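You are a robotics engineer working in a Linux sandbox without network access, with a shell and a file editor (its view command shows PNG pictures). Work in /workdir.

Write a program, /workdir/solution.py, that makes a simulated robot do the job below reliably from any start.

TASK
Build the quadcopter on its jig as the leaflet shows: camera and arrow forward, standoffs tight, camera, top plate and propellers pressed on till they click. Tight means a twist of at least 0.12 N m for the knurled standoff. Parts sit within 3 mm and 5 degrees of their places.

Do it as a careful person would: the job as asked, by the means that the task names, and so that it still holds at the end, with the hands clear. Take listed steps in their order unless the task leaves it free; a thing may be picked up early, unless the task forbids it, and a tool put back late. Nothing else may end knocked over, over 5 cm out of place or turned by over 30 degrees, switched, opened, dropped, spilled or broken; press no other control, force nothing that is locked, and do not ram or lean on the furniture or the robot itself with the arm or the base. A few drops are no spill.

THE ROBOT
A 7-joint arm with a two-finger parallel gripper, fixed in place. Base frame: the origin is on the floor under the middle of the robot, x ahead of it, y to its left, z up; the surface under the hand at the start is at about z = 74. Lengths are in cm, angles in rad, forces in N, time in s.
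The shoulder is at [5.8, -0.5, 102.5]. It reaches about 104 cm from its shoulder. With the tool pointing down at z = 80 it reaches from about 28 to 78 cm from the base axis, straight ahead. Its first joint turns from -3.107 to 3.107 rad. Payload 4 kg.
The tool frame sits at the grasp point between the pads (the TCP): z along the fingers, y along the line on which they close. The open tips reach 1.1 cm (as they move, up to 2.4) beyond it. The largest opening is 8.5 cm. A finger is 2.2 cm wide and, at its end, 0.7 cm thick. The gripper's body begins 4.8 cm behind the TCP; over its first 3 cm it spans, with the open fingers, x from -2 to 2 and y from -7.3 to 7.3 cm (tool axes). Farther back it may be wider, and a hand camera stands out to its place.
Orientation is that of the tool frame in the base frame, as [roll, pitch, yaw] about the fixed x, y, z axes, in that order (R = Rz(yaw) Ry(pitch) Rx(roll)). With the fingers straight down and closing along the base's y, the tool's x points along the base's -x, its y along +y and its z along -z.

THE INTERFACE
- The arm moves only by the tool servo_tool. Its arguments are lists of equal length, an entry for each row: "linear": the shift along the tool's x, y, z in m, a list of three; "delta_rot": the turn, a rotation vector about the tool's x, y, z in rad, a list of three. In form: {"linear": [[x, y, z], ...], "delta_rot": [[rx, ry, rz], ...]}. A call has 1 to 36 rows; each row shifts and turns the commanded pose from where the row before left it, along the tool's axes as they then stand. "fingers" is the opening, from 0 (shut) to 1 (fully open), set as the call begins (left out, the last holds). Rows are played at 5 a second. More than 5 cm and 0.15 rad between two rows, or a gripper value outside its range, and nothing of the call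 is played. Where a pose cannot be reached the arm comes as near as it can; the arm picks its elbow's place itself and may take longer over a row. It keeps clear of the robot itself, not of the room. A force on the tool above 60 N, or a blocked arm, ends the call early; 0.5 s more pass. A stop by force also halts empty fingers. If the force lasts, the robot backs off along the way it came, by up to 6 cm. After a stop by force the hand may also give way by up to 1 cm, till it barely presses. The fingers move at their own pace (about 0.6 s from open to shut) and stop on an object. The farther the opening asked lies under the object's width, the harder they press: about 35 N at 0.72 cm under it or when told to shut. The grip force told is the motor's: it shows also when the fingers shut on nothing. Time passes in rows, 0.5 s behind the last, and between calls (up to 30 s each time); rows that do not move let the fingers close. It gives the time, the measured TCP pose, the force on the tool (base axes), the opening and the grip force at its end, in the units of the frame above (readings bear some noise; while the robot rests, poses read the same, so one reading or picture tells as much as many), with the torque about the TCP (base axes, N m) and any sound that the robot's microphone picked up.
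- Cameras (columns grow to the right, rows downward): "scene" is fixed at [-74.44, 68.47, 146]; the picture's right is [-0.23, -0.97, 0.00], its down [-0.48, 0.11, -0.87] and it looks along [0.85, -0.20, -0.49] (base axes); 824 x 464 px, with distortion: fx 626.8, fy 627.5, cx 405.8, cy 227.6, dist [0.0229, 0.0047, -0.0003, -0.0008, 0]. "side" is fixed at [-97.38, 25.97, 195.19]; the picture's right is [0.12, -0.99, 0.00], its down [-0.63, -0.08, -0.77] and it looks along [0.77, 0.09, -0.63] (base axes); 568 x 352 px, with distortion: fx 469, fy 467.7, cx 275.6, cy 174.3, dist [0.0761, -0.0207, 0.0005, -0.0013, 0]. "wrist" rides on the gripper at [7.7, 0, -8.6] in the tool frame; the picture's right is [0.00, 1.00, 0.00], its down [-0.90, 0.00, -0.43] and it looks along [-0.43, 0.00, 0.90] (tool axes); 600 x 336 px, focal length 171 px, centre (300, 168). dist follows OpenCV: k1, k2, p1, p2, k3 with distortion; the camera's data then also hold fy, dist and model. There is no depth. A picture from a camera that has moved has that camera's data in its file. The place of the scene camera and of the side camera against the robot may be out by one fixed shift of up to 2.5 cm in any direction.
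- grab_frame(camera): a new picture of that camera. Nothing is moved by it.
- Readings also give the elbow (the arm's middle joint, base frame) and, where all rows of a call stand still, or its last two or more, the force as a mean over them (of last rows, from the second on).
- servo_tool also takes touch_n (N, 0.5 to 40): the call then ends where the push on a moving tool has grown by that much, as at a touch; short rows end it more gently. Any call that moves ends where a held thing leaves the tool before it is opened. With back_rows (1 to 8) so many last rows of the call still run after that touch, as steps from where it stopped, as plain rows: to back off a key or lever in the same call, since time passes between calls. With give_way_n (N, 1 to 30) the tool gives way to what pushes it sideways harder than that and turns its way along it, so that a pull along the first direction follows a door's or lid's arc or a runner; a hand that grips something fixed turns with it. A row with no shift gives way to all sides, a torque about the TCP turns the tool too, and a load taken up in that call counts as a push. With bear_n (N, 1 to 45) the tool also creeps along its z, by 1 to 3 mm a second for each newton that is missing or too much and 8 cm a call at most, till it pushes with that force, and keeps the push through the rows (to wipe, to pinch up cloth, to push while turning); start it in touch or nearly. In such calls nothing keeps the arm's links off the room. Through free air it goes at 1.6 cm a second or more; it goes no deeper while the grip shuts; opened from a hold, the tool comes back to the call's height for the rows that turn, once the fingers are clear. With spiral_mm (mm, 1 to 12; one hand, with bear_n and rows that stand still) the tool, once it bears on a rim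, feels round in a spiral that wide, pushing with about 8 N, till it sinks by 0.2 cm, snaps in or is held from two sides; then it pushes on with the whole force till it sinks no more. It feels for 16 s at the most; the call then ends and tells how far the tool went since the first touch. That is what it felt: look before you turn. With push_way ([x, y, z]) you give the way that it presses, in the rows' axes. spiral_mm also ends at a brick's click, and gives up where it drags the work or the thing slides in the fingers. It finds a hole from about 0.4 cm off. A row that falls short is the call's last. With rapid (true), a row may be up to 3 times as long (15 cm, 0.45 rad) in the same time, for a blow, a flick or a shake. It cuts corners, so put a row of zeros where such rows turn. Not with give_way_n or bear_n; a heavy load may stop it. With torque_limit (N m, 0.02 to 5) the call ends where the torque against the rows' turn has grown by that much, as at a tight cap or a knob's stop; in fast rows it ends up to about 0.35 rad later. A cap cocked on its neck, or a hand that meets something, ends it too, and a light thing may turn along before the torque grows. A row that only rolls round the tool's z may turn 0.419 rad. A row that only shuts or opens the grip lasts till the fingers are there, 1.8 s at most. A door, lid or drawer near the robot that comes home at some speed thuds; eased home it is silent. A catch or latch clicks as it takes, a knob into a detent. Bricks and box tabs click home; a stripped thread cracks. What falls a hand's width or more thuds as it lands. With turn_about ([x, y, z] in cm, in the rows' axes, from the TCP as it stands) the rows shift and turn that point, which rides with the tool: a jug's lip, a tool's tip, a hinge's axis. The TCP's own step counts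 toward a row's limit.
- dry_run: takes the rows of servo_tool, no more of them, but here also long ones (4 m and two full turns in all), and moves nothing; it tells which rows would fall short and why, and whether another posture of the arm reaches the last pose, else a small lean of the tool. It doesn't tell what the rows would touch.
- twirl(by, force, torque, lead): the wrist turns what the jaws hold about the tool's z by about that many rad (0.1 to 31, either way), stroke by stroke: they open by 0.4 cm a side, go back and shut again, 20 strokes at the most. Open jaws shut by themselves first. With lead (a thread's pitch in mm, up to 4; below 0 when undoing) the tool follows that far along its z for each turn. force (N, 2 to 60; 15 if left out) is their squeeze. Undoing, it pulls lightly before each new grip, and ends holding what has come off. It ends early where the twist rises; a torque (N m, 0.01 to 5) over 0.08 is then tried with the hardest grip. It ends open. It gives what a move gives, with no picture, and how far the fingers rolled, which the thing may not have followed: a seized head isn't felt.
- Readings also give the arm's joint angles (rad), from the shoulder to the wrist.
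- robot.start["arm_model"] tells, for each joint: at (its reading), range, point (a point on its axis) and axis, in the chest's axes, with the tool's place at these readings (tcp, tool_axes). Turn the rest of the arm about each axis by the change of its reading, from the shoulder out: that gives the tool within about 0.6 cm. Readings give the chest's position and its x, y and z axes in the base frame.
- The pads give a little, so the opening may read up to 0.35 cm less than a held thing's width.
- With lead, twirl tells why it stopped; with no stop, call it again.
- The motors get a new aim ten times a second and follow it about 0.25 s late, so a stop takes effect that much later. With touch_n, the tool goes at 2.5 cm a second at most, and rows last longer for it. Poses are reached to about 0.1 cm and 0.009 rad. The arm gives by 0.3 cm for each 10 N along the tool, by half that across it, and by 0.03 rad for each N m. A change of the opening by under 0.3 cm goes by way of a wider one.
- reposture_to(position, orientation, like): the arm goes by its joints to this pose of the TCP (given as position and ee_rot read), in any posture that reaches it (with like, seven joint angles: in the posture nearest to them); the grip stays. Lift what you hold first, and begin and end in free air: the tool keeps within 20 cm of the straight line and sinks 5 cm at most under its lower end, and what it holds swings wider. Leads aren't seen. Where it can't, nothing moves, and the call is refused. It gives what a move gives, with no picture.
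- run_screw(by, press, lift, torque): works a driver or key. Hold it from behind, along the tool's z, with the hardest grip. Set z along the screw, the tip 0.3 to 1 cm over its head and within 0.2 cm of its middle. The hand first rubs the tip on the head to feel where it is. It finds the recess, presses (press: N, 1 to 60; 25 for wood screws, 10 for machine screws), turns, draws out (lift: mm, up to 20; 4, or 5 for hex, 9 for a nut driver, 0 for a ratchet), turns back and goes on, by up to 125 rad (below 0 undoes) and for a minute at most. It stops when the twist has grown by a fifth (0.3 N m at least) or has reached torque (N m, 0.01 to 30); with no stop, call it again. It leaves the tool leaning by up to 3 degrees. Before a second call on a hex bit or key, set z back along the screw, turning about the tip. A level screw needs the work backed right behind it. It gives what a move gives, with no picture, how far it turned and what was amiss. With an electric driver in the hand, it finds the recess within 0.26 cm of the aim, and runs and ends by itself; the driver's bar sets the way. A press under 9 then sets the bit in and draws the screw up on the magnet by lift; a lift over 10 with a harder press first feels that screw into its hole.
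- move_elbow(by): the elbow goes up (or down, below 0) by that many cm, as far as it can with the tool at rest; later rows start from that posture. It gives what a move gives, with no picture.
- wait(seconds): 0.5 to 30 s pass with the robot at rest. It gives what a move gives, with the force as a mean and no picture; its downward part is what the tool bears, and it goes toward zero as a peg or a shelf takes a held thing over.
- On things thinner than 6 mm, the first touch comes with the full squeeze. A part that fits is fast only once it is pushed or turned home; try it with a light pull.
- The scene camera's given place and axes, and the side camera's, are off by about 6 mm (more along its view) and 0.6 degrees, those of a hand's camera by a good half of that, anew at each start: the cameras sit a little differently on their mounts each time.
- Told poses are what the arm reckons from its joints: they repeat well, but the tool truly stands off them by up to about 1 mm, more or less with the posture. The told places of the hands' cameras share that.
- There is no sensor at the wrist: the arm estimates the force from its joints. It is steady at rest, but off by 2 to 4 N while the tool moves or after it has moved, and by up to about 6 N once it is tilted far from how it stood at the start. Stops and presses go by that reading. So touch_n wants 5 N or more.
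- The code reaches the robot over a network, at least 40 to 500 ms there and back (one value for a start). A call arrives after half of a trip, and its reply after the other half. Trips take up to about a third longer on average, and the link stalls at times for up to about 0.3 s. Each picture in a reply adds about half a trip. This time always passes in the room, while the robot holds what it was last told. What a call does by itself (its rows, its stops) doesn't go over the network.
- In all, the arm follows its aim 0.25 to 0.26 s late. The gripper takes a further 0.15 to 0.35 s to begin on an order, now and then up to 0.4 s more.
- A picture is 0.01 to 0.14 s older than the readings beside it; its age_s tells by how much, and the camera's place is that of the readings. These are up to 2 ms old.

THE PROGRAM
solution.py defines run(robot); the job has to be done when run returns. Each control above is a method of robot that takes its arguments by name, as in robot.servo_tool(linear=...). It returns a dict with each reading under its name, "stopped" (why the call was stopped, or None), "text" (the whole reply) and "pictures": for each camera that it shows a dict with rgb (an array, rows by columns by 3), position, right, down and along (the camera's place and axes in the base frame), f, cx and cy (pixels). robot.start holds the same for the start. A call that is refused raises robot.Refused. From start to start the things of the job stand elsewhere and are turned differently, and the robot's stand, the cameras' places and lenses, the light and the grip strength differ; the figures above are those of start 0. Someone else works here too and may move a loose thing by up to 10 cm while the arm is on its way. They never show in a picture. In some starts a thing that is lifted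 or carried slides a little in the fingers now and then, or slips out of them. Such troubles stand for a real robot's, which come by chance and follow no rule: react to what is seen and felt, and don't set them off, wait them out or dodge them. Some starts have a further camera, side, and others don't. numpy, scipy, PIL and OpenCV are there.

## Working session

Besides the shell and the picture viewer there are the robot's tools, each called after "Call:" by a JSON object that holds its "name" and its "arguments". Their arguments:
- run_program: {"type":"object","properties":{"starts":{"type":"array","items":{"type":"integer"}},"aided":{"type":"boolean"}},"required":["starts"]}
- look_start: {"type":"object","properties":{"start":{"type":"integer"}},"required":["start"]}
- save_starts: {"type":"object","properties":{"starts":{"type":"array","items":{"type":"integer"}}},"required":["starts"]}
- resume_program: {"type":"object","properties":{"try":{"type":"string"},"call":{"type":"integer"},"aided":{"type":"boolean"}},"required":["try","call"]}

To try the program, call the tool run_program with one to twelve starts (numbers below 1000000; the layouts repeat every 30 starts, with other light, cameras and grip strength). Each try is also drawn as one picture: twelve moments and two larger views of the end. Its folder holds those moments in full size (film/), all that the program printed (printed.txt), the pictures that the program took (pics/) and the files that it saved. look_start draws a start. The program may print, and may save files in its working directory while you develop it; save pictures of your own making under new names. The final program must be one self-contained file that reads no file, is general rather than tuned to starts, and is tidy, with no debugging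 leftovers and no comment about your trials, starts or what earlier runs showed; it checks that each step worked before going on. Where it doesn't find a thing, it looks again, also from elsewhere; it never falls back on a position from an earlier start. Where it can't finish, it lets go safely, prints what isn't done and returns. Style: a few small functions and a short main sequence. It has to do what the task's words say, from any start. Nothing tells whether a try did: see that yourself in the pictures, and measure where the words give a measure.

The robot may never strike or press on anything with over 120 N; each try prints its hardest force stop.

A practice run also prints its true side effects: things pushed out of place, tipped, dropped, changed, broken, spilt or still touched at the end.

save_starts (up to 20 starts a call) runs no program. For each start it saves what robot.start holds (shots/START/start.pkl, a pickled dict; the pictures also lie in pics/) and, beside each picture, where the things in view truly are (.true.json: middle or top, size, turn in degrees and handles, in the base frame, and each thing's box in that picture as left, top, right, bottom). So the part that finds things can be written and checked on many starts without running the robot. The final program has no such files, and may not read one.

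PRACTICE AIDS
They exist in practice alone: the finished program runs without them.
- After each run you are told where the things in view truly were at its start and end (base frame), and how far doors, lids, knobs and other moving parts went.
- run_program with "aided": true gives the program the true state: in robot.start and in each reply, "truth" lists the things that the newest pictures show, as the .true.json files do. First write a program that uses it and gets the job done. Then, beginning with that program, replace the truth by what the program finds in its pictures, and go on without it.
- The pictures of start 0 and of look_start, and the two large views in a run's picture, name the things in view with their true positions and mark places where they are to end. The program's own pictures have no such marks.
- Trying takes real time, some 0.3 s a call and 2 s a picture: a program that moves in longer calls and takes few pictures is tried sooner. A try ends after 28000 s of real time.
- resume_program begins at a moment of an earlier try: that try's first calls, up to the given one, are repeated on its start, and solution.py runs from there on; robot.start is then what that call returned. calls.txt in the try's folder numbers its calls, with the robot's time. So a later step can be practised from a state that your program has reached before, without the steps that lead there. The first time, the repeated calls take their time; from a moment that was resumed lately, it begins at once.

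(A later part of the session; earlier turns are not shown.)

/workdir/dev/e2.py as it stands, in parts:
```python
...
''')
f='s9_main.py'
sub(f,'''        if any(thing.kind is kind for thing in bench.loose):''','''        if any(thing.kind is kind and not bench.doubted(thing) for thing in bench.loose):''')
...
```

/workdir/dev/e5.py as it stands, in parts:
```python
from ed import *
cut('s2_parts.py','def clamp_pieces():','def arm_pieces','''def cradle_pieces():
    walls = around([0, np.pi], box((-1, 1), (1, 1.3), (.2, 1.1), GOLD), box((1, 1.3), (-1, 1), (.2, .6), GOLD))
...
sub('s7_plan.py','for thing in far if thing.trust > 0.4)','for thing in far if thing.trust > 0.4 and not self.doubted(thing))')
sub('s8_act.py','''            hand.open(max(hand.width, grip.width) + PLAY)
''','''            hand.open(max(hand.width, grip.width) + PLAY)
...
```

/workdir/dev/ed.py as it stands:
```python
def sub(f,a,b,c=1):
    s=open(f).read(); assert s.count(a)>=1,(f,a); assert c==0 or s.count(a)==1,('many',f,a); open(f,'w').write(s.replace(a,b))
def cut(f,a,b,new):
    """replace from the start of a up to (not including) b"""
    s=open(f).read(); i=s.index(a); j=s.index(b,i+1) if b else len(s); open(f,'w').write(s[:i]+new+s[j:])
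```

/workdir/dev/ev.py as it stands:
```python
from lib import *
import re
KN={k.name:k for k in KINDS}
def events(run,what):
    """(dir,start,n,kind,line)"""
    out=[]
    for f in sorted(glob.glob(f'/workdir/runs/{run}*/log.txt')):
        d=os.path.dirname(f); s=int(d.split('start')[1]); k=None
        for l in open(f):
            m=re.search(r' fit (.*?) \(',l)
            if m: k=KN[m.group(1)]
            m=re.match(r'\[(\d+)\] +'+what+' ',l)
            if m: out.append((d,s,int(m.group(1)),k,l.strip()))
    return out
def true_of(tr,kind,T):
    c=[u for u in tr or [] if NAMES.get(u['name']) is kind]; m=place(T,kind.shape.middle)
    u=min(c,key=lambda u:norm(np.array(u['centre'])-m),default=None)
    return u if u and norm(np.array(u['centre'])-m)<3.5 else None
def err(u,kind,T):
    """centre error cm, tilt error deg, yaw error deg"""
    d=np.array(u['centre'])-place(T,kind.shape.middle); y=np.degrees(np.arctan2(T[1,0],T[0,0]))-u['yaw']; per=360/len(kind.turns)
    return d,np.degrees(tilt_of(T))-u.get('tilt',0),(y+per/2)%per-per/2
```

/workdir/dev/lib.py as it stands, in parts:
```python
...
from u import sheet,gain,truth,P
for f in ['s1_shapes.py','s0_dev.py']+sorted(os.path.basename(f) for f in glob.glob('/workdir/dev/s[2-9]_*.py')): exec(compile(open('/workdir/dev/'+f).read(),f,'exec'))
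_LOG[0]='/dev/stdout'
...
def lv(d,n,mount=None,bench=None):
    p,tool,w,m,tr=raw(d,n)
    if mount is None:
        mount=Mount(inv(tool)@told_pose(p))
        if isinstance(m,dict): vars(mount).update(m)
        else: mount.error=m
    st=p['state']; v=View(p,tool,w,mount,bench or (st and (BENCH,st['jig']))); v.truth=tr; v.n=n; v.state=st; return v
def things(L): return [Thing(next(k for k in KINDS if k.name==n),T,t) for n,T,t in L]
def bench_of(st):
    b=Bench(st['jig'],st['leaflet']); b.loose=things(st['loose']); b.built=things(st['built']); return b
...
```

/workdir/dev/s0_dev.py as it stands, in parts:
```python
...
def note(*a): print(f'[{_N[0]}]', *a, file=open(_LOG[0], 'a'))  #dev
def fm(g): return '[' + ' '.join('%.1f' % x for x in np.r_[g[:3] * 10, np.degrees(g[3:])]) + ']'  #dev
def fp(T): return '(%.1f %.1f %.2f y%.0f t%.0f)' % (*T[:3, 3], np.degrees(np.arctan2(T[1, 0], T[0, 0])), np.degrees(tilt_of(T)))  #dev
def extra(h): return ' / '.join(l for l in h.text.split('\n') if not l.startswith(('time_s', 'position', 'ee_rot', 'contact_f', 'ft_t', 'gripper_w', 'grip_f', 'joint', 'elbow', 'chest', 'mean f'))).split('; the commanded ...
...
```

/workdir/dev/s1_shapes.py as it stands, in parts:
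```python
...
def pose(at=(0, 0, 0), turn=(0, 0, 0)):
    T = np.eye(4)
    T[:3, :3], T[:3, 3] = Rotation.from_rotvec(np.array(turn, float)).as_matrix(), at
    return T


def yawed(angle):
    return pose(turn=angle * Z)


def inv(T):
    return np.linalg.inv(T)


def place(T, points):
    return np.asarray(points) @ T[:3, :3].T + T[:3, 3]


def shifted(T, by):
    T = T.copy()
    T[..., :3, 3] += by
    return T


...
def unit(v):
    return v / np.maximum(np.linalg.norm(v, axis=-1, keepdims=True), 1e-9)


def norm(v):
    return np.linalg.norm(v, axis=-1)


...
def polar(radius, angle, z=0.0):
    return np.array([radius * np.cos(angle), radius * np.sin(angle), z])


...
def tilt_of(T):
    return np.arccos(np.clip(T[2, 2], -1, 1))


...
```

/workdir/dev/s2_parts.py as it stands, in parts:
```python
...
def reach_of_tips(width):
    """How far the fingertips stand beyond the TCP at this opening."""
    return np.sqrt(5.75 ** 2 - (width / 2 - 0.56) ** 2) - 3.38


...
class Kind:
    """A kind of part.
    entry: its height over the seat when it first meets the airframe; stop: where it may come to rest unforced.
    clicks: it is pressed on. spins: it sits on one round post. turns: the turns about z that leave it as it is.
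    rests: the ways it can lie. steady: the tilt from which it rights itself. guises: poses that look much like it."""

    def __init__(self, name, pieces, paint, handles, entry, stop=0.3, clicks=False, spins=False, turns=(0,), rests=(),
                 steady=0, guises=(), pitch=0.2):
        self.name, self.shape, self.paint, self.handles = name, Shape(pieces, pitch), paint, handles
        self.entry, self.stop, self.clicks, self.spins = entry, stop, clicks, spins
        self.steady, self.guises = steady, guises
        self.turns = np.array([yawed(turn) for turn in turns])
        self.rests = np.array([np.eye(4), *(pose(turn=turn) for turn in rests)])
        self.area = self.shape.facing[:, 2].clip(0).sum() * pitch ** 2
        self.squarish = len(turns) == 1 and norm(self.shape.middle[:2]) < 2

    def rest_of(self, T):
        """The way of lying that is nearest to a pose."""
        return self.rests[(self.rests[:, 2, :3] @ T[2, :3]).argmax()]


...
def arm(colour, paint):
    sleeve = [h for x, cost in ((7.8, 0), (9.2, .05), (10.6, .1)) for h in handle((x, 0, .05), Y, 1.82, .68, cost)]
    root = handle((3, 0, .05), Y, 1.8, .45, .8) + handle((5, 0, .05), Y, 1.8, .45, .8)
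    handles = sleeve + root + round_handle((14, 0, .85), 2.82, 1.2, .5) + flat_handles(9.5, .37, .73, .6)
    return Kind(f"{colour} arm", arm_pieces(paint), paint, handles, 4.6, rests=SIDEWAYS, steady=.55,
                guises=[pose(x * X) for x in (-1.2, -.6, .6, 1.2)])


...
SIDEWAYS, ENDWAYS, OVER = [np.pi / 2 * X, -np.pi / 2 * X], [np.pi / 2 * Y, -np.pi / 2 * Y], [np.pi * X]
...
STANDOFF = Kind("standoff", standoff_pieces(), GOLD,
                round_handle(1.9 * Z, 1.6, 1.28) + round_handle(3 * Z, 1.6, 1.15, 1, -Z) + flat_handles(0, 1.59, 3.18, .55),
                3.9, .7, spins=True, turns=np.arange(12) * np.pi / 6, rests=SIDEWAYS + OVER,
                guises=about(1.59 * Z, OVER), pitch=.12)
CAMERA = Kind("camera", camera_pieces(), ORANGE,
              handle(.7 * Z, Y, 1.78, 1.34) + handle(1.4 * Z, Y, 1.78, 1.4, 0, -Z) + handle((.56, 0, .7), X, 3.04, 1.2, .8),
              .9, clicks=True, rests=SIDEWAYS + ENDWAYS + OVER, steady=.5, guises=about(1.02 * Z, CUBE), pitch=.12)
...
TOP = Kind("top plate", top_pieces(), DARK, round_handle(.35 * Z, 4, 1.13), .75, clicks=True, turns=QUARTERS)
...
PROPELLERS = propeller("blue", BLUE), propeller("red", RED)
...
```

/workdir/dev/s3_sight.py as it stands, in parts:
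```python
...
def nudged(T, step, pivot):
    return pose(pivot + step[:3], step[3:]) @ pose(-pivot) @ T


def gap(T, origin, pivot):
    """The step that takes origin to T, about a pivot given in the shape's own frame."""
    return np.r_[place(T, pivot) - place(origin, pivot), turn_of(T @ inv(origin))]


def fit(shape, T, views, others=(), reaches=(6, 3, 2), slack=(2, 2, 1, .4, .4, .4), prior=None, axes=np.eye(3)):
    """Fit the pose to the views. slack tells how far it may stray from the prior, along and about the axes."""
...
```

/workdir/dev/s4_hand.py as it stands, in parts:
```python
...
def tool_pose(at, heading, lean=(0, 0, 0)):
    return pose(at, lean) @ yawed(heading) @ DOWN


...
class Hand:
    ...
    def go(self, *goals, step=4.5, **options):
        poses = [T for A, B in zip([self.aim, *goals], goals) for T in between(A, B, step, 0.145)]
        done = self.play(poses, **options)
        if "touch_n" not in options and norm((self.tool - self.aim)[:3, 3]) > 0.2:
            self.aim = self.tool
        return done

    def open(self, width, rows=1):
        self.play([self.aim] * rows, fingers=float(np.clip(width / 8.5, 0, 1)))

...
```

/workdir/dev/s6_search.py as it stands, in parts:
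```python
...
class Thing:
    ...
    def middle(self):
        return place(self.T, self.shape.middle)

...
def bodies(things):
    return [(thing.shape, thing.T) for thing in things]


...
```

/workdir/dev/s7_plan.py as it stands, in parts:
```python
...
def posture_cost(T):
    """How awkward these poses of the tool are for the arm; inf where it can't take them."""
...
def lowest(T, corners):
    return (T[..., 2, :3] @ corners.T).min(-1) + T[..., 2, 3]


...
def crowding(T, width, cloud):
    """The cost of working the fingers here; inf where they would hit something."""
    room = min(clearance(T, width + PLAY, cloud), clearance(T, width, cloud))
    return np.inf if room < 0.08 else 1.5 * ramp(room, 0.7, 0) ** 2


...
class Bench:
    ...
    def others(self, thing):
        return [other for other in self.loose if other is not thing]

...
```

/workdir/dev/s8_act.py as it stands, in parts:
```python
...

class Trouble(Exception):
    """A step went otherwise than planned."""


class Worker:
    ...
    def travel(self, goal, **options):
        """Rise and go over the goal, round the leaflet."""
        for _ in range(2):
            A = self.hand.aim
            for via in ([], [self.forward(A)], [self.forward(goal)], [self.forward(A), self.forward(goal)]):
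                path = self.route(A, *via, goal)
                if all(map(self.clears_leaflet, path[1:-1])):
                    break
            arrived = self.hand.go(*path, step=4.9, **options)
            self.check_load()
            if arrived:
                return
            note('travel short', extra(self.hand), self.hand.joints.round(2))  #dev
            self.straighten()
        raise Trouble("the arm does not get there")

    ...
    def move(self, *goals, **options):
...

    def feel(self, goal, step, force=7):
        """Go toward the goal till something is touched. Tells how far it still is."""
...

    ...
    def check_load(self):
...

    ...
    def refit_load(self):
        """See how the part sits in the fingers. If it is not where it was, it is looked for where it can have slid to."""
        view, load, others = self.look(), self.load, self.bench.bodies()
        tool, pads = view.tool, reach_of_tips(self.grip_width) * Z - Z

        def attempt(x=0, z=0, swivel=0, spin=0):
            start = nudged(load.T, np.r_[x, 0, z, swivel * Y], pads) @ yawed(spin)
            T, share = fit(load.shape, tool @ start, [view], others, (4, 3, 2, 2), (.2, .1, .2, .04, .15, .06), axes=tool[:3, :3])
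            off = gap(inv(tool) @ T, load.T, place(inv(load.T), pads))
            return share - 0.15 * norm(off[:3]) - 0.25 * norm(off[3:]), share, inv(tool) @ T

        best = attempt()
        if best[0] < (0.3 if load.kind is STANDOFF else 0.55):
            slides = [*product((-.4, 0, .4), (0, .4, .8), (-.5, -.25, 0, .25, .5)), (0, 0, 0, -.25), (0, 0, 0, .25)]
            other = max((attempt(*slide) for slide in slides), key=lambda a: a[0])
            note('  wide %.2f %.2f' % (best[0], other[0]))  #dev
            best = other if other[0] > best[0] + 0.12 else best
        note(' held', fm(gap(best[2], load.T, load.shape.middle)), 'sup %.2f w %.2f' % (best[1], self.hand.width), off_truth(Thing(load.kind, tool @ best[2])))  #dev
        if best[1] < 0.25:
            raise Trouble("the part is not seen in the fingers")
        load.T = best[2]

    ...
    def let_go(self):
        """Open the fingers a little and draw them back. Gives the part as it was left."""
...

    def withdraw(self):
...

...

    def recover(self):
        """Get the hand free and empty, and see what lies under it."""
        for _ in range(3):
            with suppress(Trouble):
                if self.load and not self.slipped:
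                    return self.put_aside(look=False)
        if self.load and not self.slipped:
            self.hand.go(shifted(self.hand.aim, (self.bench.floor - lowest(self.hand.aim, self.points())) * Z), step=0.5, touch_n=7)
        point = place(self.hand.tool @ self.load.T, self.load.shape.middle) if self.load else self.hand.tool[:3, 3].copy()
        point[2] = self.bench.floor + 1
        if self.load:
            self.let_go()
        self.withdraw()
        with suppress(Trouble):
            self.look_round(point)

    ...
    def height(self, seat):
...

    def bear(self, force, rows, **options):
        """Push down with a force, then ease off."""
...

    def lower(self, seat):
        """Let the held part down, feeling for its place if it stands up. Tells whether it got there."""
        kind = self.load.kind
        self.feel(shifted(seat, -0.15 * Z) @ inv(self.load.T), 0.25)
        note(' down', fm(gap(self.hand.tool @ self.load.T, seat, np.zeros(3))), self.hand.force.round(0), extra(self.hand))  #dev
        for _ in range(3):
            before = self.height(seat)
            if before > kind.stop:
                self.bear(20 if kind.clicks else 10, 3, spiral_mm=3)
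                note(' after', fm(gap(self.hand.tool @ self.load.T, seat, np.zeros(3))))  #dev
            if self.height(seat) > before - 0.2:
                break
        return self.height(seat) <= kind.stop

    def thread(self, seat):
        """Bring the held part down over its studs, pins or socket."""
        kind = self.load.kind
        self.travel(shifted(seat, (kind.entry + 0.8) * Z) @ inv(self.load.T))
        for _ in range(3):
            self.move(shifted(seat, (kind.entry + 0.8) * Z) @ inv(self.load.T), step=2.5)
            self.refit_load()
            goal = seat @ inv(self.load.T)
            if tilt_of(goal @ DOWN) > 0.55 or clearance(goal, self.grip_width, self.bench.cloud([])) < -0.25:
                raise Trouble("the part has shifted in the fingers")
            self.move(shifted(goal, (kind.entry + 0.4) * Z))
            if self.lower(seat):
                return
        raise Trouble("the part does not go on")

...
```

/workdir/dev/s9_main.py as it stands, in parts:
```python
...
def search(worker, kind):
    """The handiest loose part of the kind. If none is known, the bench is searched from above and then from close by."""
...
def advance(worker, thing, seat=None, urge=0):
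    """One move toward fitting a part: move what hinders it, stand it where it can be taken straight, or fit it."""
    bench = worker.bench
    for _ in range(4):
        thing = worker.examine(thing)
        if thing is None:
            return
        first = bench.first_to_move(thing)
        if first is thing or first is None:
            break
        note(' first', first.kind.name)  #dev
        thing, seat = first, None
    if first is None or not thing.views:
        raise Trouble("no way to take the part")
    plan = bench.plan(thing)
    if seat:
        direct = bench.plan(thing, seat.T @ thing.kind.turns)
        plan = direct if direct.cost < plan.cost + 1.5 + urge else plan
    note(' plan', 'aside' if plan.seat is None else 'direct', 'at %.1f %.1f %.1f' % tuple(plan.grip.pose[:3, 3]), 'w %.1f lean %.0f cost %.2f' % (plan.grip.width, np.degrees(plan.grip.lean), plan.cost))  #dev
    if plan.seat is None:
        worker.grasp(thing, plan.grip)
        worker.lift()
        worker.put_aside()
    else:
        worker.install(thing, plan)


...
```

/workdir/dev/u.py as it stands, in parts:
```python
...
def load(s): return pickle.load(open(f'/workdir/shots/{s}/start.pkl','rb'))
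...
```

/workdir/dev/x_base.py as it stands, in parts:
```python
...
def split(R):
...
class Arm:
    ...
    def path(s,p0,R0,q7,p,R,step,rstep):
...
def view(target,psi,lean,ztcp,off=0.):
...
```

```bash
cd /workdir/dev && cat > th2.py <<'E'
# chained in-hand benchmark with variants
from ev import *
import multiprocessing as mp, collections
def variants(load,T0,view,others,w):
    tool,pads=view.tool,reach_of_tips(w)*Z-Z
    def f(slack):
        T,share=fit(load.shape,tool@T0,[view],others,(4,3,2,2),slack,axes=tool[:3,:3]); T=inv(tool)@T
        return T,share,gap(T,T0,place(inv(T0),pads))
    return f
LOOSE=(.2,.1,.2,.04,.15,.06)
V={'none':None,'now':LOOSE,'t06':(.06,.06,.06,.02,.04,.04),'t03':(.03,.03,.03,.01,.02,.02),'x06z02':(.06,.06,.02,.01,.02,.02),'t015':(.015,.015,.015,.005,.01,.01)}
def job(chain):
    cv2.setNumThreads(1); out=[]; cur={}
    for d,s,n,kn in chain:
        v=lv(d,n); st=v.state
        if not st['load']: break
        ld=things(st['load'])[0]; k=ld.kind; others=bench_of(st).bodies(); row={}
        for name,sl in V.items():
            T0=cur.get(name,ld.T); T,sh,off=(T0,0,np.zeros(6)) if sl is None else variants(ld,T0,v,others,st['width'])(sl); cur[name]=T
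            W=v.tool@T; u=true_of(v.truth,k,W)
            if u:
                dd,dt,dy=err(u,k,W); dd=dd-W[:3,2]*(.17 if k is TOP else .06 if k is CAMERA else -.05 if k in PROPELLERS else 0); row[name]=np.r_[v.tool[:3,:3].T@dd*10,dt,sh,off]
        if len(row)==len(V): out.append((d.split('/')[-1],n,k.name,row))
    return out
if __name__=='__main__':
    chains=[]
    for run in sys.argv[1:]:
        sh={(d,n) for d,s,n,k,l in events(run,'shut')}
        for d,s,n,k,l in events(run,'held'):
            if run=='014' and (s==0 and n>70 or s==8 and n>58) or run=='017' and s==16 and n>68: continue
            if (d,n-1) in sh: chains.append([(d,s,n,k.name)])
            elif chains and chains[-1][-1][0]==d and chains[-1][-1][2]==n-1 and len(chains[-1])<2: chains[-1].append((d,s,n,k.name))
    with mp.Pool(2) as p: R=[r for c in p.map(job,chains,4) for r in c]
    pickle.dump(R,open('/tmp/th2.pkl','wb'))
E
time OMP_NUM_THREADS=1 python3 th2.py 014 017; cat > t.py <<'E'
import pickle,numpy as np,collections
np.set_printoptions(precision=2,suppress=True,linewidth=200)
R=pickle.load(open('/tmp/th2.pkl','rb')); G=collections.defaultdict(list); norm=np.linalg.norm
for d,n,k,row in R:
    if norm(row['none'][:3])>2.8 or abs(row['none'][3])>4: print('slid',d,n,k,*(f"{m} {row[m][:5].round(1)}" for m in('none','now','t03')),'off',(row['t03'][5:8]*10).round(1)); continue
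    G[k.split()[-1] if k[:3] in 'blu red' else k].append(row)
for k,rows in G.items():
    print(k,len(rows),' | '.join('%s %s'%(m,np.sqrt((np.array([r[m][:4] for r in rows])**2).mean(0)).round(2)) for m in rows[0]))
    print('    t03 off pct',np.percentile([norm(r['t03'][5:8])*10 for r in rows],[50,90,99]).round(1),'sup loss',np.percentile([r['now'][4]-r['t03'][4] for r in rows],[50,90,99]).round(2))
E
python3 t.py
```

```text
slid 014_start2 95 clamp plate none [ -2.3  -0.5  15.3 -33.5   0. ] now [  0.   -0.2  14.8 -29.    0.2] t03 [ -1.7  -0.9  15.6 -32.    0.1] off [-0.5  0.1 -0.8]
slid 014_start2 96 clamp plate none [-1.3  0.  14.8 35.1  0. ] now [ 1.9  0.5 11.9 26.3  0.2] t03 [-0.4 -0.4 15.3 32.7  0.1] off [-0.5 -0.1 -0.3]
slid 014_start2 141 camera none [ -0.3   0.1   1.2 -89.9   0. ] now [ -1.7  -0.5   2.1 -89.1   0.7] t03 [ -0.6  -0.4   1.1 -89.6   0.6] off [0.2 0.5 0.1]
slid 014_start2 142 camera none [ -0.8   0.6   4.5 -85.8   0. ] now [ -3.7   0.    4.7 -85.7   0.7] t03 [ -1.6  -0.    4.1 -85.7   0.4] off [0.5 0.  0.3]
slid 014_start24 26 blue arm none [-7.3  0.  -0.6  4.9  0. ] now [-5.9  1.   0.2  5.4  0.7] t03 [-7.3  0.8 -0.6  4.6  0.6] off [-0.1 -0.8  0.1]
slid 014_start24 27 blue arm none [-7.3  0.2  0.2 -2.7  0. ] now [-4.2  1.   1.7 -3.9  0.7] t03 [-7.3  1.1  0.2 -3.6  0.5] off [-0.1 -0.1 -0. ]
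slid 014_start24 130 top plate none [-0.6  0.3  5.9  0.4  0. ] now [-0.7 -0.1  0.6  0.4  0.6] t03 [-0.5  0.1  5.7  0.7  0.2] off [-0.2  0.   0. ]
slid 014_start26 26 blue arm none [-7.9 -0.2 -1.2  0.1  0. ] now [-9.1  0.3 -2.7  0.6  0.6] t03 [-7.9  0.3 -1.2  0.7  0.6] off [-0.1 -0.6  0.2]
slid 014_start26 27 blue arm none [-8.2 -0.5 -1.5  0.4  0. ] now [-9.1  0.1 -3.1  1.   0.5] t03 [-8.2 -0.  -1.6 -0.5  0.5] off [-0.  0.  0.]
slid 014_start26 41 bottom plate none [-0.6  0.3 -3.8 -0.2  0. ] now [ 0.2  0.4 -1.9  0.1  1. ] t03 [-0.1  0.4 -3.3  1.   0.9] off [-0.4 -0.2 -1.2]
slid 014_start26 42 bottom plate none [-0.2  0.8 -3.8  0.5  0. ] now [ 0.7  1.  -1.6  0.8  0.8] t03 [ 0.5  1.  -3.   0.8  0.7] off [-0.1 -0.   0. ]
slid 014_start26 212 red propeller none [-0.1  0.9  0.   4.6  0. ] now [ 0.7  0.9 -1.1  1.2  0.9] t03 [-0.3  1.3 -0.1  4.2  0.7] off [ 0.1 -0.7  0.1]
slid 014_start26 213 red propeller none [ 0.7  1.  -0.4  4.2  0. ] now [ 1.7  0.7 -1.6  1.   0.9] t03 [ 0.6  1.5 -0.5  3.6  0.8] off [-0.1  0.  -0. ]
slid 014_start8 36 bottom plate none [-1.2  0.5 -3.5 -1.7  0. ] now [ 1.1  0.3 -1.6  0.1  0.8] t03 [-0.9  0.4 -3.2 -0.8  0.5] off [-0.2  0.1  0.4]
slid 014_start8 37 bottom plate none [-0.5  0.4 -3.1  2.   0. ] now [ 1.9  0.2 -1.3  0.4  0.8] t03 [ 0.1  0.3 -2.7  2.8  0.6] off [-0.3  0.  -0.4]
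slid 014_start8 42 blue arm none [ 3.1 -2.8 -2.4  0.   0. ] now [ 1.8 -0.6 -1.   4.1  0.8] t03 [ 2.1 -1.8 -3.   1.6  0.7] off [-1.8  0.7  0.7]
slid 014_start8 49 blue arm none [-6.5  1.  -1.1  6.3  0. ] now [-7.4  1.5 -3.   5.2  0.5] t03 [-6.6  1.6 -1.2  6.   0.5] off [-0.  -0.6  0.2]
slid 014_start8 50 blue arm none [-6.9  1.2 -1.7 -3.5  0. ] now [-7.1  1.4 -3.7 -3.   0.6] t03 [-7.   1.8 -2.  -3.1  0.6] off [0.2 0.  0. ]
slid 017_start10 214 red propeller none [ 0.1 -0.7 -0.2  4.9  0. ] now [-0.5 -0.2  0.3  2.1  0.9] t03 [-0.1 -0.1 -0.2  4.6  0.8] off [ 0.1 -0.6 -0. ]
slid 017_start10 215 red propeller none [ 0.2 -0.9 -0.   4.5  0. ] now [-0.4 -0.4  0.7  0.9  0.9] t03 [ 0.  -0.3  0.1  4.   0.8] off [ 0.1 -0.1 -0. ]
slid 017_start11 90 red arm none [-0.2 -1.   2.9 -0.1  0. ] now [-0.6 -0.2  0.7 -0.6  0.9] t03 [-0.4 -0.2  2.6  0.4  0.8] off [ 0.4 -0.1  0.8]
slid 017_start12 182 blue propeller none [-2.8 -0.9 -1.  -1.4  0. ] now [-1.1 -0.   0.2 -4.7  0.7] t03 [-2.9 -0.9 -1.1 -2.2  0.2] off [0.2 0.1 0.1]
slid 017_start2 35 blue arm none [-1.6  1.5  3.   0.   0. ] now [-1.2  0.7  0.1 -0.2  0.8] t03 [-1.6  0.8  3.   0.3  0.7] off [-0.   0.1 -0.3]
slid 017_start2 66 red arm none [ 3.2  0.1 -0.5 -0.1  0. ] now [-0.5 -1.1  0.6 -0.3  0.7] t03 [ 2.9 -0.3 -0.5 -0.   0.5] off [2.5 1.4 1.4]
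slid 017_start2 67 red arm none [3.8 0.9 0.1 0.1 0. ] now [-1.2 -0.7  0.7 -0.4  0.8] t03 [ 3.5  0.3  0.3 -0.3  0.6] off [ 0.3  0.3 -0.6]
slid 017_start2 176 top plate none [0.6 0.6 3.7 0.2 0. ] now [0.9 0.3 0.1 0.3 0.5] t03 [0.3 0.5 3.4 1.1 0.2] off [ 0.7 -0.1  0.4]
slid 017_start26 46 bottom plate none [ 0.6  0.9 -2.8  0.6  0. ] now [ 1.1  0.8 -1.1  0.3  0.8] t03 [ 1.1  0.8 -2.1  0.8  0.7] off [-0.1  0.  -0. ]
slid 017_start8 46 bottom plate none [-0.5 -0.2 -3.1 -2.8  0. ] now [ 1.   0.7 -1.5  0.   0.8] t03 [ 0.4  0.3 -2.4  1.4  0.7] off [-0.5 -0.1  1.8]
slid 017_start8 151 camera none [  1.2   1.1  -0.8 179.9   0. ] now [  0.1   1.1  -0.9 178.3   0.6] t03 [  1.    1.2  -0.9 179.9   0.5] off [ 0.2 -0.   0.1]
slid 017_start8 152 camera none [ 1.1  0.7 -0.3 44.6  0. ] now [-0.3  0.6  0.3 44.8  0.7] t03 [ 0.7  0.7 -0.5 44.6  0.6] off [ 0.2 -0.   0.1]
arm 241 none [0.67 0.7  0.62 0.58] | now [0.71 0.51 0.78 0.87] | t06 [0.58 0.51 0.57 0.64] | t03 [0.59 0.51 0.56 0.61] | x06z02 [0.58 0.51 0.58 0.55] | t015 [0.62 0.56 0.6  0.62]
    t03 off pct [0.3 0.7 1.2] sup loss [0.   0.03 0.15]
propeller 124 none [0.56 0.66 0.62 1.17] | now [0.73 0.48 0.88 1.07] | t06 [0.51 0.48 0.59 1.12] | t03 [0.51 0.49 0.58 1.14] | x06z02 [0.5  0.5  0.61 1.15] | t015 [0.53 0.5  0.6  1.15]
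    t03 off pct [0.2 0.6 0.9] sup loss [0.01 0.03 0.09]
bottom plate 40 none [0.57 0.65 0.78 1.08] | now [0.78 0.57 0.51 0.29] | t06 [0.71 0.55 0.49 0.28] | t03 [0.61 0.54 0.59 0.41] | x06z02 [0.74 0.54 0.68 0.36] | t015 [0.57 0.57 0.71 0.74]
    t03 off pct [0.3 0.8 2.1] sup loss [-0.    0.01  0.07]
clamp plate 42 none [0.63 0.6  0.46 0.43] | now [0.64 0.63 0.66 0.44] | t06 [0.61 0.6  0.6  0.42] | t03 [0.55 0.56 0.5  0.4 ] | x06z02 [0.53 0.58 0.48 0.37] | t015 [0.56 0.54 0.44 0.44]
    t03 off pct [0.3 0.6 0.8] sup loss [-0.    0.01  0.05]
standoff 211 none [0.61 0.75 0.57 0.48] | now [0.65 0.53 0.72 0.79] | t06 [0.53 0.54 0.52 0.7 ] | t03 [0.56 0.64 0.53 0.56] | x06z02 [0.54 0.55 0.55 0.58] | t015 [0.59 0.71 0.55 0.49]
    t03 off pct [0.2 0.3 0.6] sup loss [0.02 0.18 0.42]
camera 48 none [0.57 0.63 0.6  0.63] | now [0.71 0.56 0.79 1.71] | t06 [0.66 0.57 0.48 1.2 ] | t03 [0.64 0.56 0.52 0.68] | x06z02 [0.79 0.56 0.56 0.71] | t015 [0.6  0.6  0.56 0.62]
    t03 off pct [0.3 0.6 1. ] sup loss [0.03 0.13 0.31]
speed controller 38 none [0.59 0.52 0.71 0.56] | now [0.69 0.48 0.79 0.55] | t06 [0.53 0.47 0.63 0.6 ] | t03 [0.52 0.45 0.66 0.57] | x06z02 [0.53 0.47 0.69 0.56] | t015 [0.54 0.48 0.67 0.55]
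    t03 off pct [0.2 0.4 0.7] sup loss [0.02 0.06 0.08]
flight controller 38 none [0.51 0.62 0.52 0.49] | now [0.54 0.52 0.55 0.84] | t06 [0.48 0.51 0.46 0.75] | t03 [0.48 0.51 0.47 0.63] | x06z02 [0.48 0.51 0.51 0.63] | t015 [0.49 0.55 0.49 0.52]
    t03 off pct [0.2 0.5 0.8] sup loss [0.01 0.04 0.07]
top plate 37 none [0.6  0.63 0.56 0.25] | now [0.7  0.52 0.42 0.54] | t06 [0.62 0.51 0.38 0.44] | t03 [0.54 0.5  0.45 0.36] | x06z02 [0.52 0.49 0.48 0.31] | t015 [0.55 0.55 0.52 0.31]
    t03 off pct [0.2 0.5 0.7] sup loss [0.01 0.03 0.09]
real	1m1.676s
user	1m58.636s
sys	0m0.602s
```

```bash
cd /workdir/dev && python3 - <<'E'
from ed import *
sub('th2.py',"V={'none':None,'now':LOOSE,'t06':(.06,.06,.06,.02,.04,.04),'t03':(.03,.03,.03,.01,.02,.02),'x06z02':(.06,.06,.02,.01,.02,.02),'t015':(.015,.015,.015,.005,.01,.01)}",
"T6=(.06,.06,.06,.02,.04,.04); T4=(.04,.06,.04,.015,.03,.04)\nV={'none':None,'now':LOOSE,'t06':T6,'c6_3':(T6,.03),'c6_6':(T6,.06),'c4_4':(T4,.04),'c4_8':(T4,.08)}")
sub('th2.py',"    def f(slack):\n","    def f(slack):\n        if len(slack)==2:\n            a,b=f(slack[0]),f(LOOSE); return b if b[1]>a[1]+slack[1] else a\n")
E
OMP_NUM_THREADS=1 python3 th2.py 014 017; cat > t.py <<'E'
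import pickle,numpy as np,collections
np.set_printoptions(precision=2,suppress=True,linewidth=200)
R=pickle.load(open('/tmp/th2.pkl','rb')); G=collections.defaultdict(list); norm=np.linalg.norm
for d,n,k,row in R:
    if min(norm(row[m][:3]) for m in row)>3 or abs(row['now'][3])>20: continue
    G[k.split()[-1] if k[:3] in 'blu red' else k].append(row); G['all'].append(row)
for k,rows in G.items():
    print(k[:8],len(rows),' | '.join('%s %.2f %d %d'%(m,np.sqrt(np.mean([r[m][0]**2 for r in rows])),sum(norm(r[m][:2])>1.5 for r in rows),sum(norm(r[m][:3])>2.2 for r in rows)) for m in rows[0]))
E
python3 t.py
```

```text
arm 246 none 0.77 32 11 | now 0.72 15 10 | t06 0.62 14 2 | c6_3 0.65 14 4 | c6_6 0.65 15 3 | c4_4 0.64 13 5 | c4_8 0.63 12 6
all 837 none 0.65 66 29 | now 0.70 47 24 | t06 0.59 24 7 | c6_3 0.61 27 11 | c6_6 0.60 27 7 | c4_4 0.60 24 10 | c4_8 0.58 22 12
propelle 129 none 0.61 11 2 | now 0.75 12 9 | t06 0.51 2 0 | c6_3 0.60 5 4 | c6_6 0.56 3 1 | c4_4 0.58 4 2 | c4_8 0.54 3 1
bottom p 46 none 0.58 1 8 | now 0.83 5 2 | t06 0.77 4 3 | c6_3 0.77 4 3 | c6_6 0.77 4 3 | c4_4 0.72 3 3 | c4_8 0.72 3 5
clamp pl 42 none 0.63 2 0 | now 0.64 3 1 | t06 0.61 2 0 | c6_3 0.61 2 0 | c6_6 0.61 2 0 | c4_4 0.58 2 0 | c4_8 0.58 2 0
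standoff 211 none 0.61 16 5 | now 0.65 6 1 | t06 0.53 1 0 | c6_3 0.53 1 0 | c6_6 0.52 2 0 | c4_4 0.53 1 0 | c4_8 0.52 2 0
camera 48 none 0.57 2 1 | now 0.71 3 1 | t06 0.66 0 0 | c6_3 0.68 0 0 | c6_6 0.65 0 0 | c4_4 0.68 0 0 | c4_8 0.65 0 0
speed co 38 none 0.59 0 0 | now 0.69 0 0 | t06 0.53 0 0 | c6_3 0.59 0 0 | c6_6 0.50 0 0 | c4_4 0.57 0 0 | c4_8 0.52 0 0
flight c 38 none 0.51 0 0 | now 0.54 1 0 | t06 0.48 0 0 | c6_3 0.51 0 0 | c6_6 0.48 0 0 | c4_4 0.51 0 0 | c4_8 0.48 0 0
top plat 39 none 0.60 2 2 | now 0.71 2 0 | t06 0.61 1 2 | c6_3 0.63 1 0 | c6_6 0.63 1 0 | c4_4 0.62 1 0 | c4_8 0.58 0 0
```

```bash
cd /workdir/dev && python3 - <<'E'
from ed import *
f='s8_act.py'
cut(f,"        def attempt(x=0, z=0, swivel=0, spin=0):","            slides = [","""        def attempt(x=0, z=0, swivel=0, spin=0, slack=(.2, .1, .2, .04, .15, .06)):
            start = nudged(load.T, np.r_[x, 0, z, swivel * Y], pads) @ yawed(spin)
            T, share = fit(load.shape, tool @ start, [view], others, (4, 3, 2, 2), slack, axes=tool[:3, :3])
            off = gap(inv(tool) @ T, load.T, place(inv(load.T), pads))
            return share - 0.15 * norm(off[:3]) - 0.25 * norm(off[3:]), share, inv(tool) @ T

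        firm, loose = attempt(slack=(.06, .06, .06, .02, .04, .04)), attempt()
        best = loose if loose[1] > firm[1] + 0.06 else firm
        if best[0] < (0.3 if load.kind is STANDOFF else 0.55):
""")
cut(f,"    def lower(self, seat):","    def thread(self, seat):",'''    def probe(self, seat):
        """While the part stands on a stud's tip, lift it and try beside that. Rubbing would drag the loose frame along."""
        goal, entry = seat @ inv(self.load.T), self.load.kind.entry
        for offset in PROBES:
            if self.height(seat) < entry - 0.6:
                break
            beside = goal @ pose(offset)
            self.move(shifted(self.hand.aim, (entry + 0.5 - self.height(seat)) * Z), shifted(beside, (entry + 0.5) * Z))
            self.feel(shifted(beside, -0.15 * Z), 0.25)
            note(' probe', fm(gap(self.hand.tool @ self.load.T, seat, np.zeros(3))))  #dev
        if self.load.kind.stop < self.height(seat) < entry - 0.6:
            self.let_go()
            raise Trouble("the part sticks on its way down")

    def spiral(self, seat):
        """Rub the part round on its rim, for as long as it sinks."""
        for _ in range(3):
            before = self.height(seat)
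            if before > self.load.kind.stop:
                self.bear(20 if self.load.kind.clicks else 10, 3, spiral_mm=3)
                note(' after', fm(gap(self.hand.tool @ self.load.T, seat, np.zeros(3))))  #dev
            if self.height(seat) > before - 0.2:
                break

    def lower(self, seat):
        """Let the held part down, feeling for its place if it stands up. Tells whether it got there."""
        goal, kind = seat @ inv(self.load.T), self.load.kind
        self.feel(shifted(goal, self.height(seat) * Z), 0.25)
        self.feel(shifted(goal, -0.15 * Z), 0.25)
        note(' down', fm(gap(self.hand.tool @ self.load.T, seat, np.zeros(3))), self.hand.force.round(0), extra(self.hand))  #dev
        self.probe(seat) if kind.on_studs else self.spiral(seat)
        return self.height(seat) <= kind.stop

''')
sub(f,"class Trouble(Exception):","""PROBES = [polar(reach, angle) for reach, count in ((0.17, 3), (0.32, 5))
          for k in range(count) for angle in (k * np.pi / count, k * np.pi / count + np.pi)]


class Trouble(Exception):""")
sub(f,"    def recover(self):",'''    def topple(self, thing):
        """Push over a propeller that stands on its nose. Tells whether there was room for that."""
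        bench, across = self.bench, unit(np.cross(thing.T[:3, 0], Z))
        cloud, base = bench.cloud(bench.others(thing)), lowest(thing.T, thing.shape.corners)
        hub = np.r_[thing.middle[:2], base + 1.15 + reach_of_tips(0)]
        sweeps = [[tool_pose(hub + reach * way, np.arctan2(across[1], across[0]) + side) for reach in (-2.3, 0.2)]
                  for way in (across, -across) if way @ thing.T[:3, 2] < 0.2 for side in (-np.pi / 2, np.pi / 2)]
        costs = [sum(posture_cost(T) + crowding(T, 0, cloud) for T in sweep) for sweep in sweeps]
        if base > bench.floor + 0.8 or min(costs) == np.inf:
            return False
        start, end = sweeps[np.argmin(costs)]
        note(' topple', fp(inv(bench.jig) @ thing.T))  #dev
        self.travel(start, fingers=0)
        self.move(shifted(start, 3 * Z), step=2.5)
        if self.feel(start, 0.5) < 0.3:
            self.feel(end, 0.25)
            self.move(start, step=1)
        self.withdraw()
        return True

    def recover(self):''')
sub(f,"            arrived = self.hand.go(*path, step=4.9, **options)\n","            forced_drop(self, path)  #dev\n            arrived = self.hand.go(*path, step=4.9, **options)\n")
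f='s9_main.py'
sub(f,"""        if thing is None:
            return
        first""","""        if thing is None or (thing.kind in PROPELLERS and tilt_of(thing.T) > 2 and worker.topple(thing)):
            return
        first""")
f='s2_parts.py'
sub(f,"""    clicks: it is pressed on. spins: it sits on one round post. turns: the turns about z that leave it as it is.
""","""    on_studs: it slides down the bottom plate's studs. clicks: it is pressed on. spins: it sits on one round post.
    turns: the turns about z that leave it as it is.
""")
sub(f,"self.steady, self.guises = steady, guises","self.steady, self.guises, self.on_studs = steady, guises, entry > 3")
sub(f,"handles, 4.6, rests=SIDEWAYS","handles, 4.6, .25, rests=SIDEWAYS")
open('s0_dev.py','a').write('''_DROP = [0.0, None]  #dev
def forced_drop(w, path):  #dev
    if not w.load or not _DROP[0]: return  #dev
    if _DROP[1] is None: _DROP[1] = np.random.default_rng(int(abs(w.hand.joints.sum()) * 1e5))  #dev
    if len(path) < 4 or _DROP[1].random() > _DROP[0]: return  #dev
    h = w.hand; k = int(_DROP[1].integers(1, len(path) - 1)); rest = path[k:k + 2]  #dev
    h.go(*path[:k], step=4.9); h.go(*rest, step=4.9, fingers=min(1, (w.grip_width + 1.2) / 8.5)); h.open(0, 2)  #dev
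    note('!! FORCED DROP', w.load.kind.name, fp(inv(w.bench.jig) @ h.tool @ w.load.T), 'w %.1f' % h.width)  #dev
    h.stopped = 'left the tool' if h.width < 0.5 * w.grip_width else None; w.check_load()  #dev
''')
E
grep -n "arm\b.*down\|down" ../runs/017_start{0,2,8,11,12,13}/log.txt | head -0; python3 - <<'E'
import glob,re,collections,numpy as np
st=collections.defaultdict(list)
for d in sorted(glob.glob('/workdir/runs/017*')):
    cur=''
    for l in open(d+'/log.txt'):
        m=re.match(r'\[(\d+)\] +(.*)',l)
        if not m: continue
        t=m[2]
        if t.startswith('=='): cur=t[3:].split(' t ')[0].replace('blue ','').replace('red ','')
        if t.startswith('down'): st[cur].append(float(re.search(r'\[(.*?)\]',t)[1].split()[2]))
for k in ('arm','clamp plate','standoff'):
    v=np.array(st[k]); v=v[v<7]; print(k,len(v),np.percentile(v,[0,10,50,90,100]))
E
cat tfake.py | head -60
```

```text
arm 46 [-1.5  -0.55  0.1   1.    1.6 ]
clamp plate 11 [-0.5 -0.2  0.1  0.3  0.5]
standoff 44 [4.1  4.53 5.   5.5  5.7 ]
# control-flow test with a kinematic fake robot and perfect sight
from lib import *
import lib,warnings; warnings.simplefilter('ignore')
D={**pickle.load(open('/tmp/det0.pkl','rb')),**pickle.load(open('/tmp/det6.pkl','rb'))}
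pic,tool0,*_=raw(rd('011',3),30); K=inv(tool0)@told_pose(pic)
class Fake:
    class Refused(Exception): pass
    def __init__(s): s.T=over(45,.3,100,0); s.w=8.5; s.t=0; s.worker=None; s.bad=Counter(); s.start=s.reply(); s.start['pictures']=s.grab_frame('wrist')['pictures']
    def reply(s,text=''): return dict(position=s.T[:3,3].tolist(),ee_rot=Rotation.from_matrix(s.T[:3,:3]).as_euler('xyz'),gripper_width=s.w,contact_force=[0,0,0],text=text,stopped=None,time_s=s.t,**{'joint angles':[0]*7})
    def servo_tool(s,linear,delta_rot,fingers=None,**k):
        assert 0<len(linear)<=36
        if fingers is not None: s.w=fingers*8.5 or s.next_w
        w=s.worker; cl=w.bench.cloud(w.bench.loose if w.load else [])
        for l,r in zip(linear,delta_rot):
            assert norm(np.array(l))<.05 and norm(np.array(r))<.15,(l,r)
            s.T=s.T@pose(np.array(l)*100,r); s.t+=.2
            if not np.isfinite(posture_cost(s.T)): s.bad['reach']+=1; s.bad['%.1f'%wrap(lean_and_heading(s.T)[1]-bearing(s.T))+'/%.0f'%norm(place(s.T,-WRIST*Z)-SHOULDER)]+=1
            if clearance(s.T,s.w,cl)<-.05: s.bad['hit %.2f %s %s'%(clearance(s.T,s.w,cl),fp(inv(w.bench.jig)@s.T),bool(w.load))]+=1
        s.t+=.7; return s.reply('heard: snap' if 'bear_n' in k else '')
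    def twirl(s,**k): return s.reply('rose to the torque')
    def grab_frame(s,camera):
        C=s.T@K; return dict(pictures=dict(wrist={**pic,'position':C[:3,3],'right':C[:3,0],'down':C[:3,1],'along':C[:3,2]}))
lib.identify=lambda t,*a:(t.T,.9); lib.support=lambda *a:.9; lib.keep=lambda *a:0; lib.fit=lambda sh,T,*a,**k:(T,.9); lib.evidence=lambda *a:(np.ones(1),np.ones(1)); lib.report=lambda b:0
def upd(b,views,point=None,radius=65):
    for t in b.loose:
        if t.trust==.6:
            r=t.kind.rest_of(t.T); t.T=grounded(nudged(t.T,np.r_[0,0,0,swing(t.T[:3,:3]@r[2,:3],Z)],t.middle),t.shape,b.floor); t.trust=1
    return [t for t in b.loose if point is not None and norm(t.middle-point)<radius]
Bench.update=upd
g0=Worker.grasp
def grasp(w,thing,grip): w.hand.robot.next_w=grip.width; g0(w,thing,grip)
Worker.grasp=grasp
for s in map(int,sys.argv[1:]):
    J,lf,F=D[s]; log=[]; lib.note=lambda *a:log.append(' '.join(map(str,a)))
    r=Fake(); b=Bench(J,lf); b.loose=things(F); w=r.worker=Worker(Hand(r),b); t0=time.time(); out=[]
    for seat in b.airframe:
        if not any(t.kind is seat.kind for t in b.loose): b.built.append(seat); out.append('(no %s)'%seat.kind.name); continue
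        n=len(log); ok=fit_part(w,seat)
        out.append(seat.kind.name.split()[-1][:3]+''.join('a' if 'plan aside' in l else '!'+l[3:22] if l[:2]=='!!' else '' for l in log[n:])+('' if ok else ' FAIL')+(str(dict(r.bad)) if r.bad else '')); r.bad.clear()
        if not ok: break
    if os.environ.get("V"): print("\n".join(log[-int(os.environ["V"]):]))
    print(s,'t %.0f cpu %.0f'%(r.t,time.time()-t0),*out)
```

```bash
cd /workdir/dev && OMP_NUM_THREADS=1 python3 tfake.py 0 1 2>&1 | cut -c1-400; show(){ grep -E "^\[($2)\]" ../runs/017_start$1/log.txt | grep -v joints | cut -c1-200; echo; }; show 11 '19[4-9]|20[0-9]'; show 19 '2[5-9]|3[0-9]|4[0-9]'; show 2 '19[5-9]'; show 8 '3[1-8]'
```

```text
0 t 763 cpu 8 plaaaa{'reach': 7, '-0.1/73': 1, '-0.0/73': 1, '0.1/73': 1, '0.2/73': 4} arm arma{'reach': 11, '-0.7/25': 10, '-0.6/25': 1} arm arm pla sta sta staa staa{'reach': 5, '-0.6/71': 1, '-0.6/72': 3, '-0.5/70': 1} cam con (no flight controller) pla pro pro pro pro
1 t 718 cpu 6 plaaa arm arm arm arm pla{'reach': 1, '-0.3/73': 1} sta sta sta staa cama con con{'reach': 1, '-2.2/73': 1} pla pro pro pro pro
[194]  fit red propeller (-3.0 17.0 0.02 y30 t0) sup 0.95 T(-0 0 -1 t0)
[194]  plan direct at -0.0 -0.0 2.5 w 1.8 lean 0 cost 0.01
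[195]  hover col 0.89 sup 0.90 n 224
[195]  fit red propeller (-3.0 17.0 0.02 y30 t0) sup 0.94 T(0 0 -1 t0)
[195]  shut 1.78 of 1.80 [0. 0. 2.]
[196]  held [-0.1 0.0 0.1 -0.0 0.3 -0.0] sup 0.88 w 1.78 T(-0 -0 -1 t0)
[197]   wide 0.15 0.20
[197]  held [-0.1 0.2 -0.1 0.2 2.4 0.9] sup 0.17 w 1.75 T(0 0 0 t0)
[197] !! the part is not seen in the fingers 
[197]  aside (2.0 22.0 0.02 y-73 t0) [0.2 -0.2 -0.4 0.3 0.1 -0.0] [ 1. -1.  3.]
[200]  fit red propeller (2.0 22.1 0.03 y-81 t0) sup 0.91 T(-1 0 -1 t0)
[200]  plan direct at -0.0 -0.0 2.5 w 1.8 lean 0 cost 0.01
[201]  hover col 0.84 sup 0.91 n 225
[201]  fit red propeller (2.0 22.1 0.03 y-81 t0) sup 0.92 T(-1 0 -1 t0)
[201]  shut 1.78 of 1.80 [ 0. -0.  1.]
[202]  held [-0.4 -0.3 -0.2 -0.3 0.6 0.1] sup 0.87 w 1.78 T(-1 0 -1 t0)
[203]  held [0.2 0.0 -0.0 -0.1 -1.0 -0.1] sup 0.77 w 1.78 T(-0 -0 -1 t1)
[203]   ~ heard: snap t 1749.9
[203]  down [-0.1 0.1 -0.9 -0.2 0.1 0.1] [2. 0. 2.] heard: snap
[204]  end [0.8 -0.2 -0.3 1.2 0.1 0.0] sup 0.74 rival 0.86 col 0.79 T(0 0 -1 t0)
[207]  end [0.3 -0.1 -1.2 0.4 -0.4 0.1] sup 0.86 rival 0.74 col 0.84 T(0 0 -1 t0)
[207] == blue propeller t 1760 cpu 75

[25]  fit red arm (-5.4 -5.1 0.48 y79 t0) sup 0.82 T(0 -0 1 t0)
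[25]  plan aside at 10.6 -0.0 2.5 w 1.8 lean 0 cost 0.42
[26]  hover col 0.89 sup 0.63 n 192
[26]  fit red arm (-5.4 -5.1 0.49 y79 t0) sup 0.80 T(0 0 1 t0)
[26]  shut 1.84 of 1.82 [0. 0. 1.]
[27]  held [0.4 0.0 1.0 -0.1 -0.5 -0.1] sup 0.89 w 1.84 T(0 -0 -0 t0)
[28]  held [0.1 -0.0 0.3 0.2 -0.1 0.0] sup 0.89 w 1.84 T(-0 0 1 t1)
[28]  aside (15.4 39.2 -0.00 y-150 t0) [-0.0 0.7 -0.9 -0.0 -0.5 -0.2] [-1.  0.  4.]
[28]  straight [-0.88  0.4  -0.15  1.58  0.06  1.17 -0.06]
[31]  fit red propeller (10.3 -2.1 0.60 y-53 t0) sup 0.88 T(1 -0 -1 t0)
[31]  plan aside at -0.0 -0.0 2.5 w 1.8 lean 0 cost 0.00
[32]  hover col 0.73 sup 0.87 n 186
[32]  fit red propeller (10.3 -2.1 0.60 y-53 t0) sup 0.88 T(1 -0 -1 t0)
[32]  shut 1.77 of 1.80 [ 0. -0.  1.]
[33]  held [-0.2 0.8 0.6 -0.0 -1.4 -0.3] sup 0.89 w 1.77 T(0 -0 1 t0)
[34]  held [-0.1 0.1 -0.1 0.4 -0.0 -0.1] sup 0.91 w 1.77 T(-0 2 1 t1)
[34]  aside (17.0 -43.0 0.02 y102 t0) [0.7 -0.3 -0.7 0.0 -0.1 0.0] [-0. -0. -1.]
[34]  straight [ 0.81  0.4  -0.14  1.58  0.06  1.17 -0.05]
[37]  fit bottom plate (3.5 20.7 0.27 y-29 t3) sup 0.75 T(1 0 -0 t3)
[37]  first flight controller
[40]  fit flight controller (8.7 25.0 1.31 y-3 t0) sup 0.74 T(0 0 -1 t0)
[40]  plan aside at -0.0 0.0 2.3 w 3.7 lean 0 cost 0.80
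[41]  hover col 0.66 sup 0.60 n 227
[41]  fit flight controller (8.7 25.0 1.30 y-3 t0) sup 0.70 T(0 0 -1 t0)
[41]  shut 3.04 of 3.70 [ 1. -0.  5.]
[41] !! the grip has the wrong width 
[44] look round [ 9. 25.  1.] [('red ar', 0.71), ('blue p', 0.49), ('speed ', 0.49), ('blue p', 0.33), ('flight', 0.4), ('bottom', 0.77)]
[47]  fit bottom plate (3.4 20.7 0.30 y-29 t3) sup 0.80 T(0 -0 -1 t3)
[47]  plan direct at 3.2 -0.0 3.6 w 6.8 lean 0 cost 0.06
[48]  hover col 0.93 sup 0.61 n 192
[48]  fit bottom plate (3.4 20.7 0.31 y-29 t3) sup 0.76 T(0 0 -1 t3)
[48]  shut 6.77 of 6.76 [1. 1. 1.]
[49]  held [-0.3 0.1 0.8 -0.2 0.4 -0.0] sup 0.90 w 6.77 T(1 -0 0 t3)

[196]  fit red propeller (16.1 -5.9 0.93 y86 t92) sup 0.64 
[196]  plan aside at -0.0 -1.8 2.1 w 1.8 lean 80 cost 2.06
[197]  hover col 0.74 sup 0.40 n 206
[197]  fit red propeller (16.1 -5.9 0.95 y86 t93) sup 0.61 
[197]  shut 1.80 of 1.80 [ 1. -1.  1.]
[198]  held [-1.9 0.3 1.0 4.1 2.0 0.3] sup 0.85 w 1.80 
[199]  held [-0.4 -0.0 0.5 0.4 1.0 0.4] sup 0.89 w 1.80 
[199]  aside (17.3 -41.1 0.27 y82 t17) [0.5 0.1 -1.0 0.3 -0.2 -0.1] [ 3. -1.  1.]
[199] refused [ 2.76  0.97  0.89  1.49  0.43  0.95 -1.54] it found no way there; nothing moved
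[199] refused [ 2.76  0.82  0.92  1.4   0.47  1.11 -1.4 ] it found no way there; nothing moved
[199] refused [ 2.74  0.71  0.92  1.22  0.5   1.3  -1.24] it found no way there; nothing moved
[199]  straight [ 2.74  0.71  0.92  1.22  0.5   1.3  -1.24]

[31]  fit red propeller (-9.5 -2.3 0.02 y-154 t0) sup 0.86 
[31]  plan aside at 0.0 0.0 3.2 w 1.8 lean 0 cost 0.50
[32]  hover col 0.03 sup 0.06 n 220
[32] !! the part has moved 
[35] look round [-9. -2.  1.] [('red pr', 0.36)]
[38]  fit red propeller (-9.5 -2.5 0.36 y-154 t0) sup 0.84 
[38]  plan aside at 0.0 0.0 2.7 w 1.8 lean 0 cost 0.23
```

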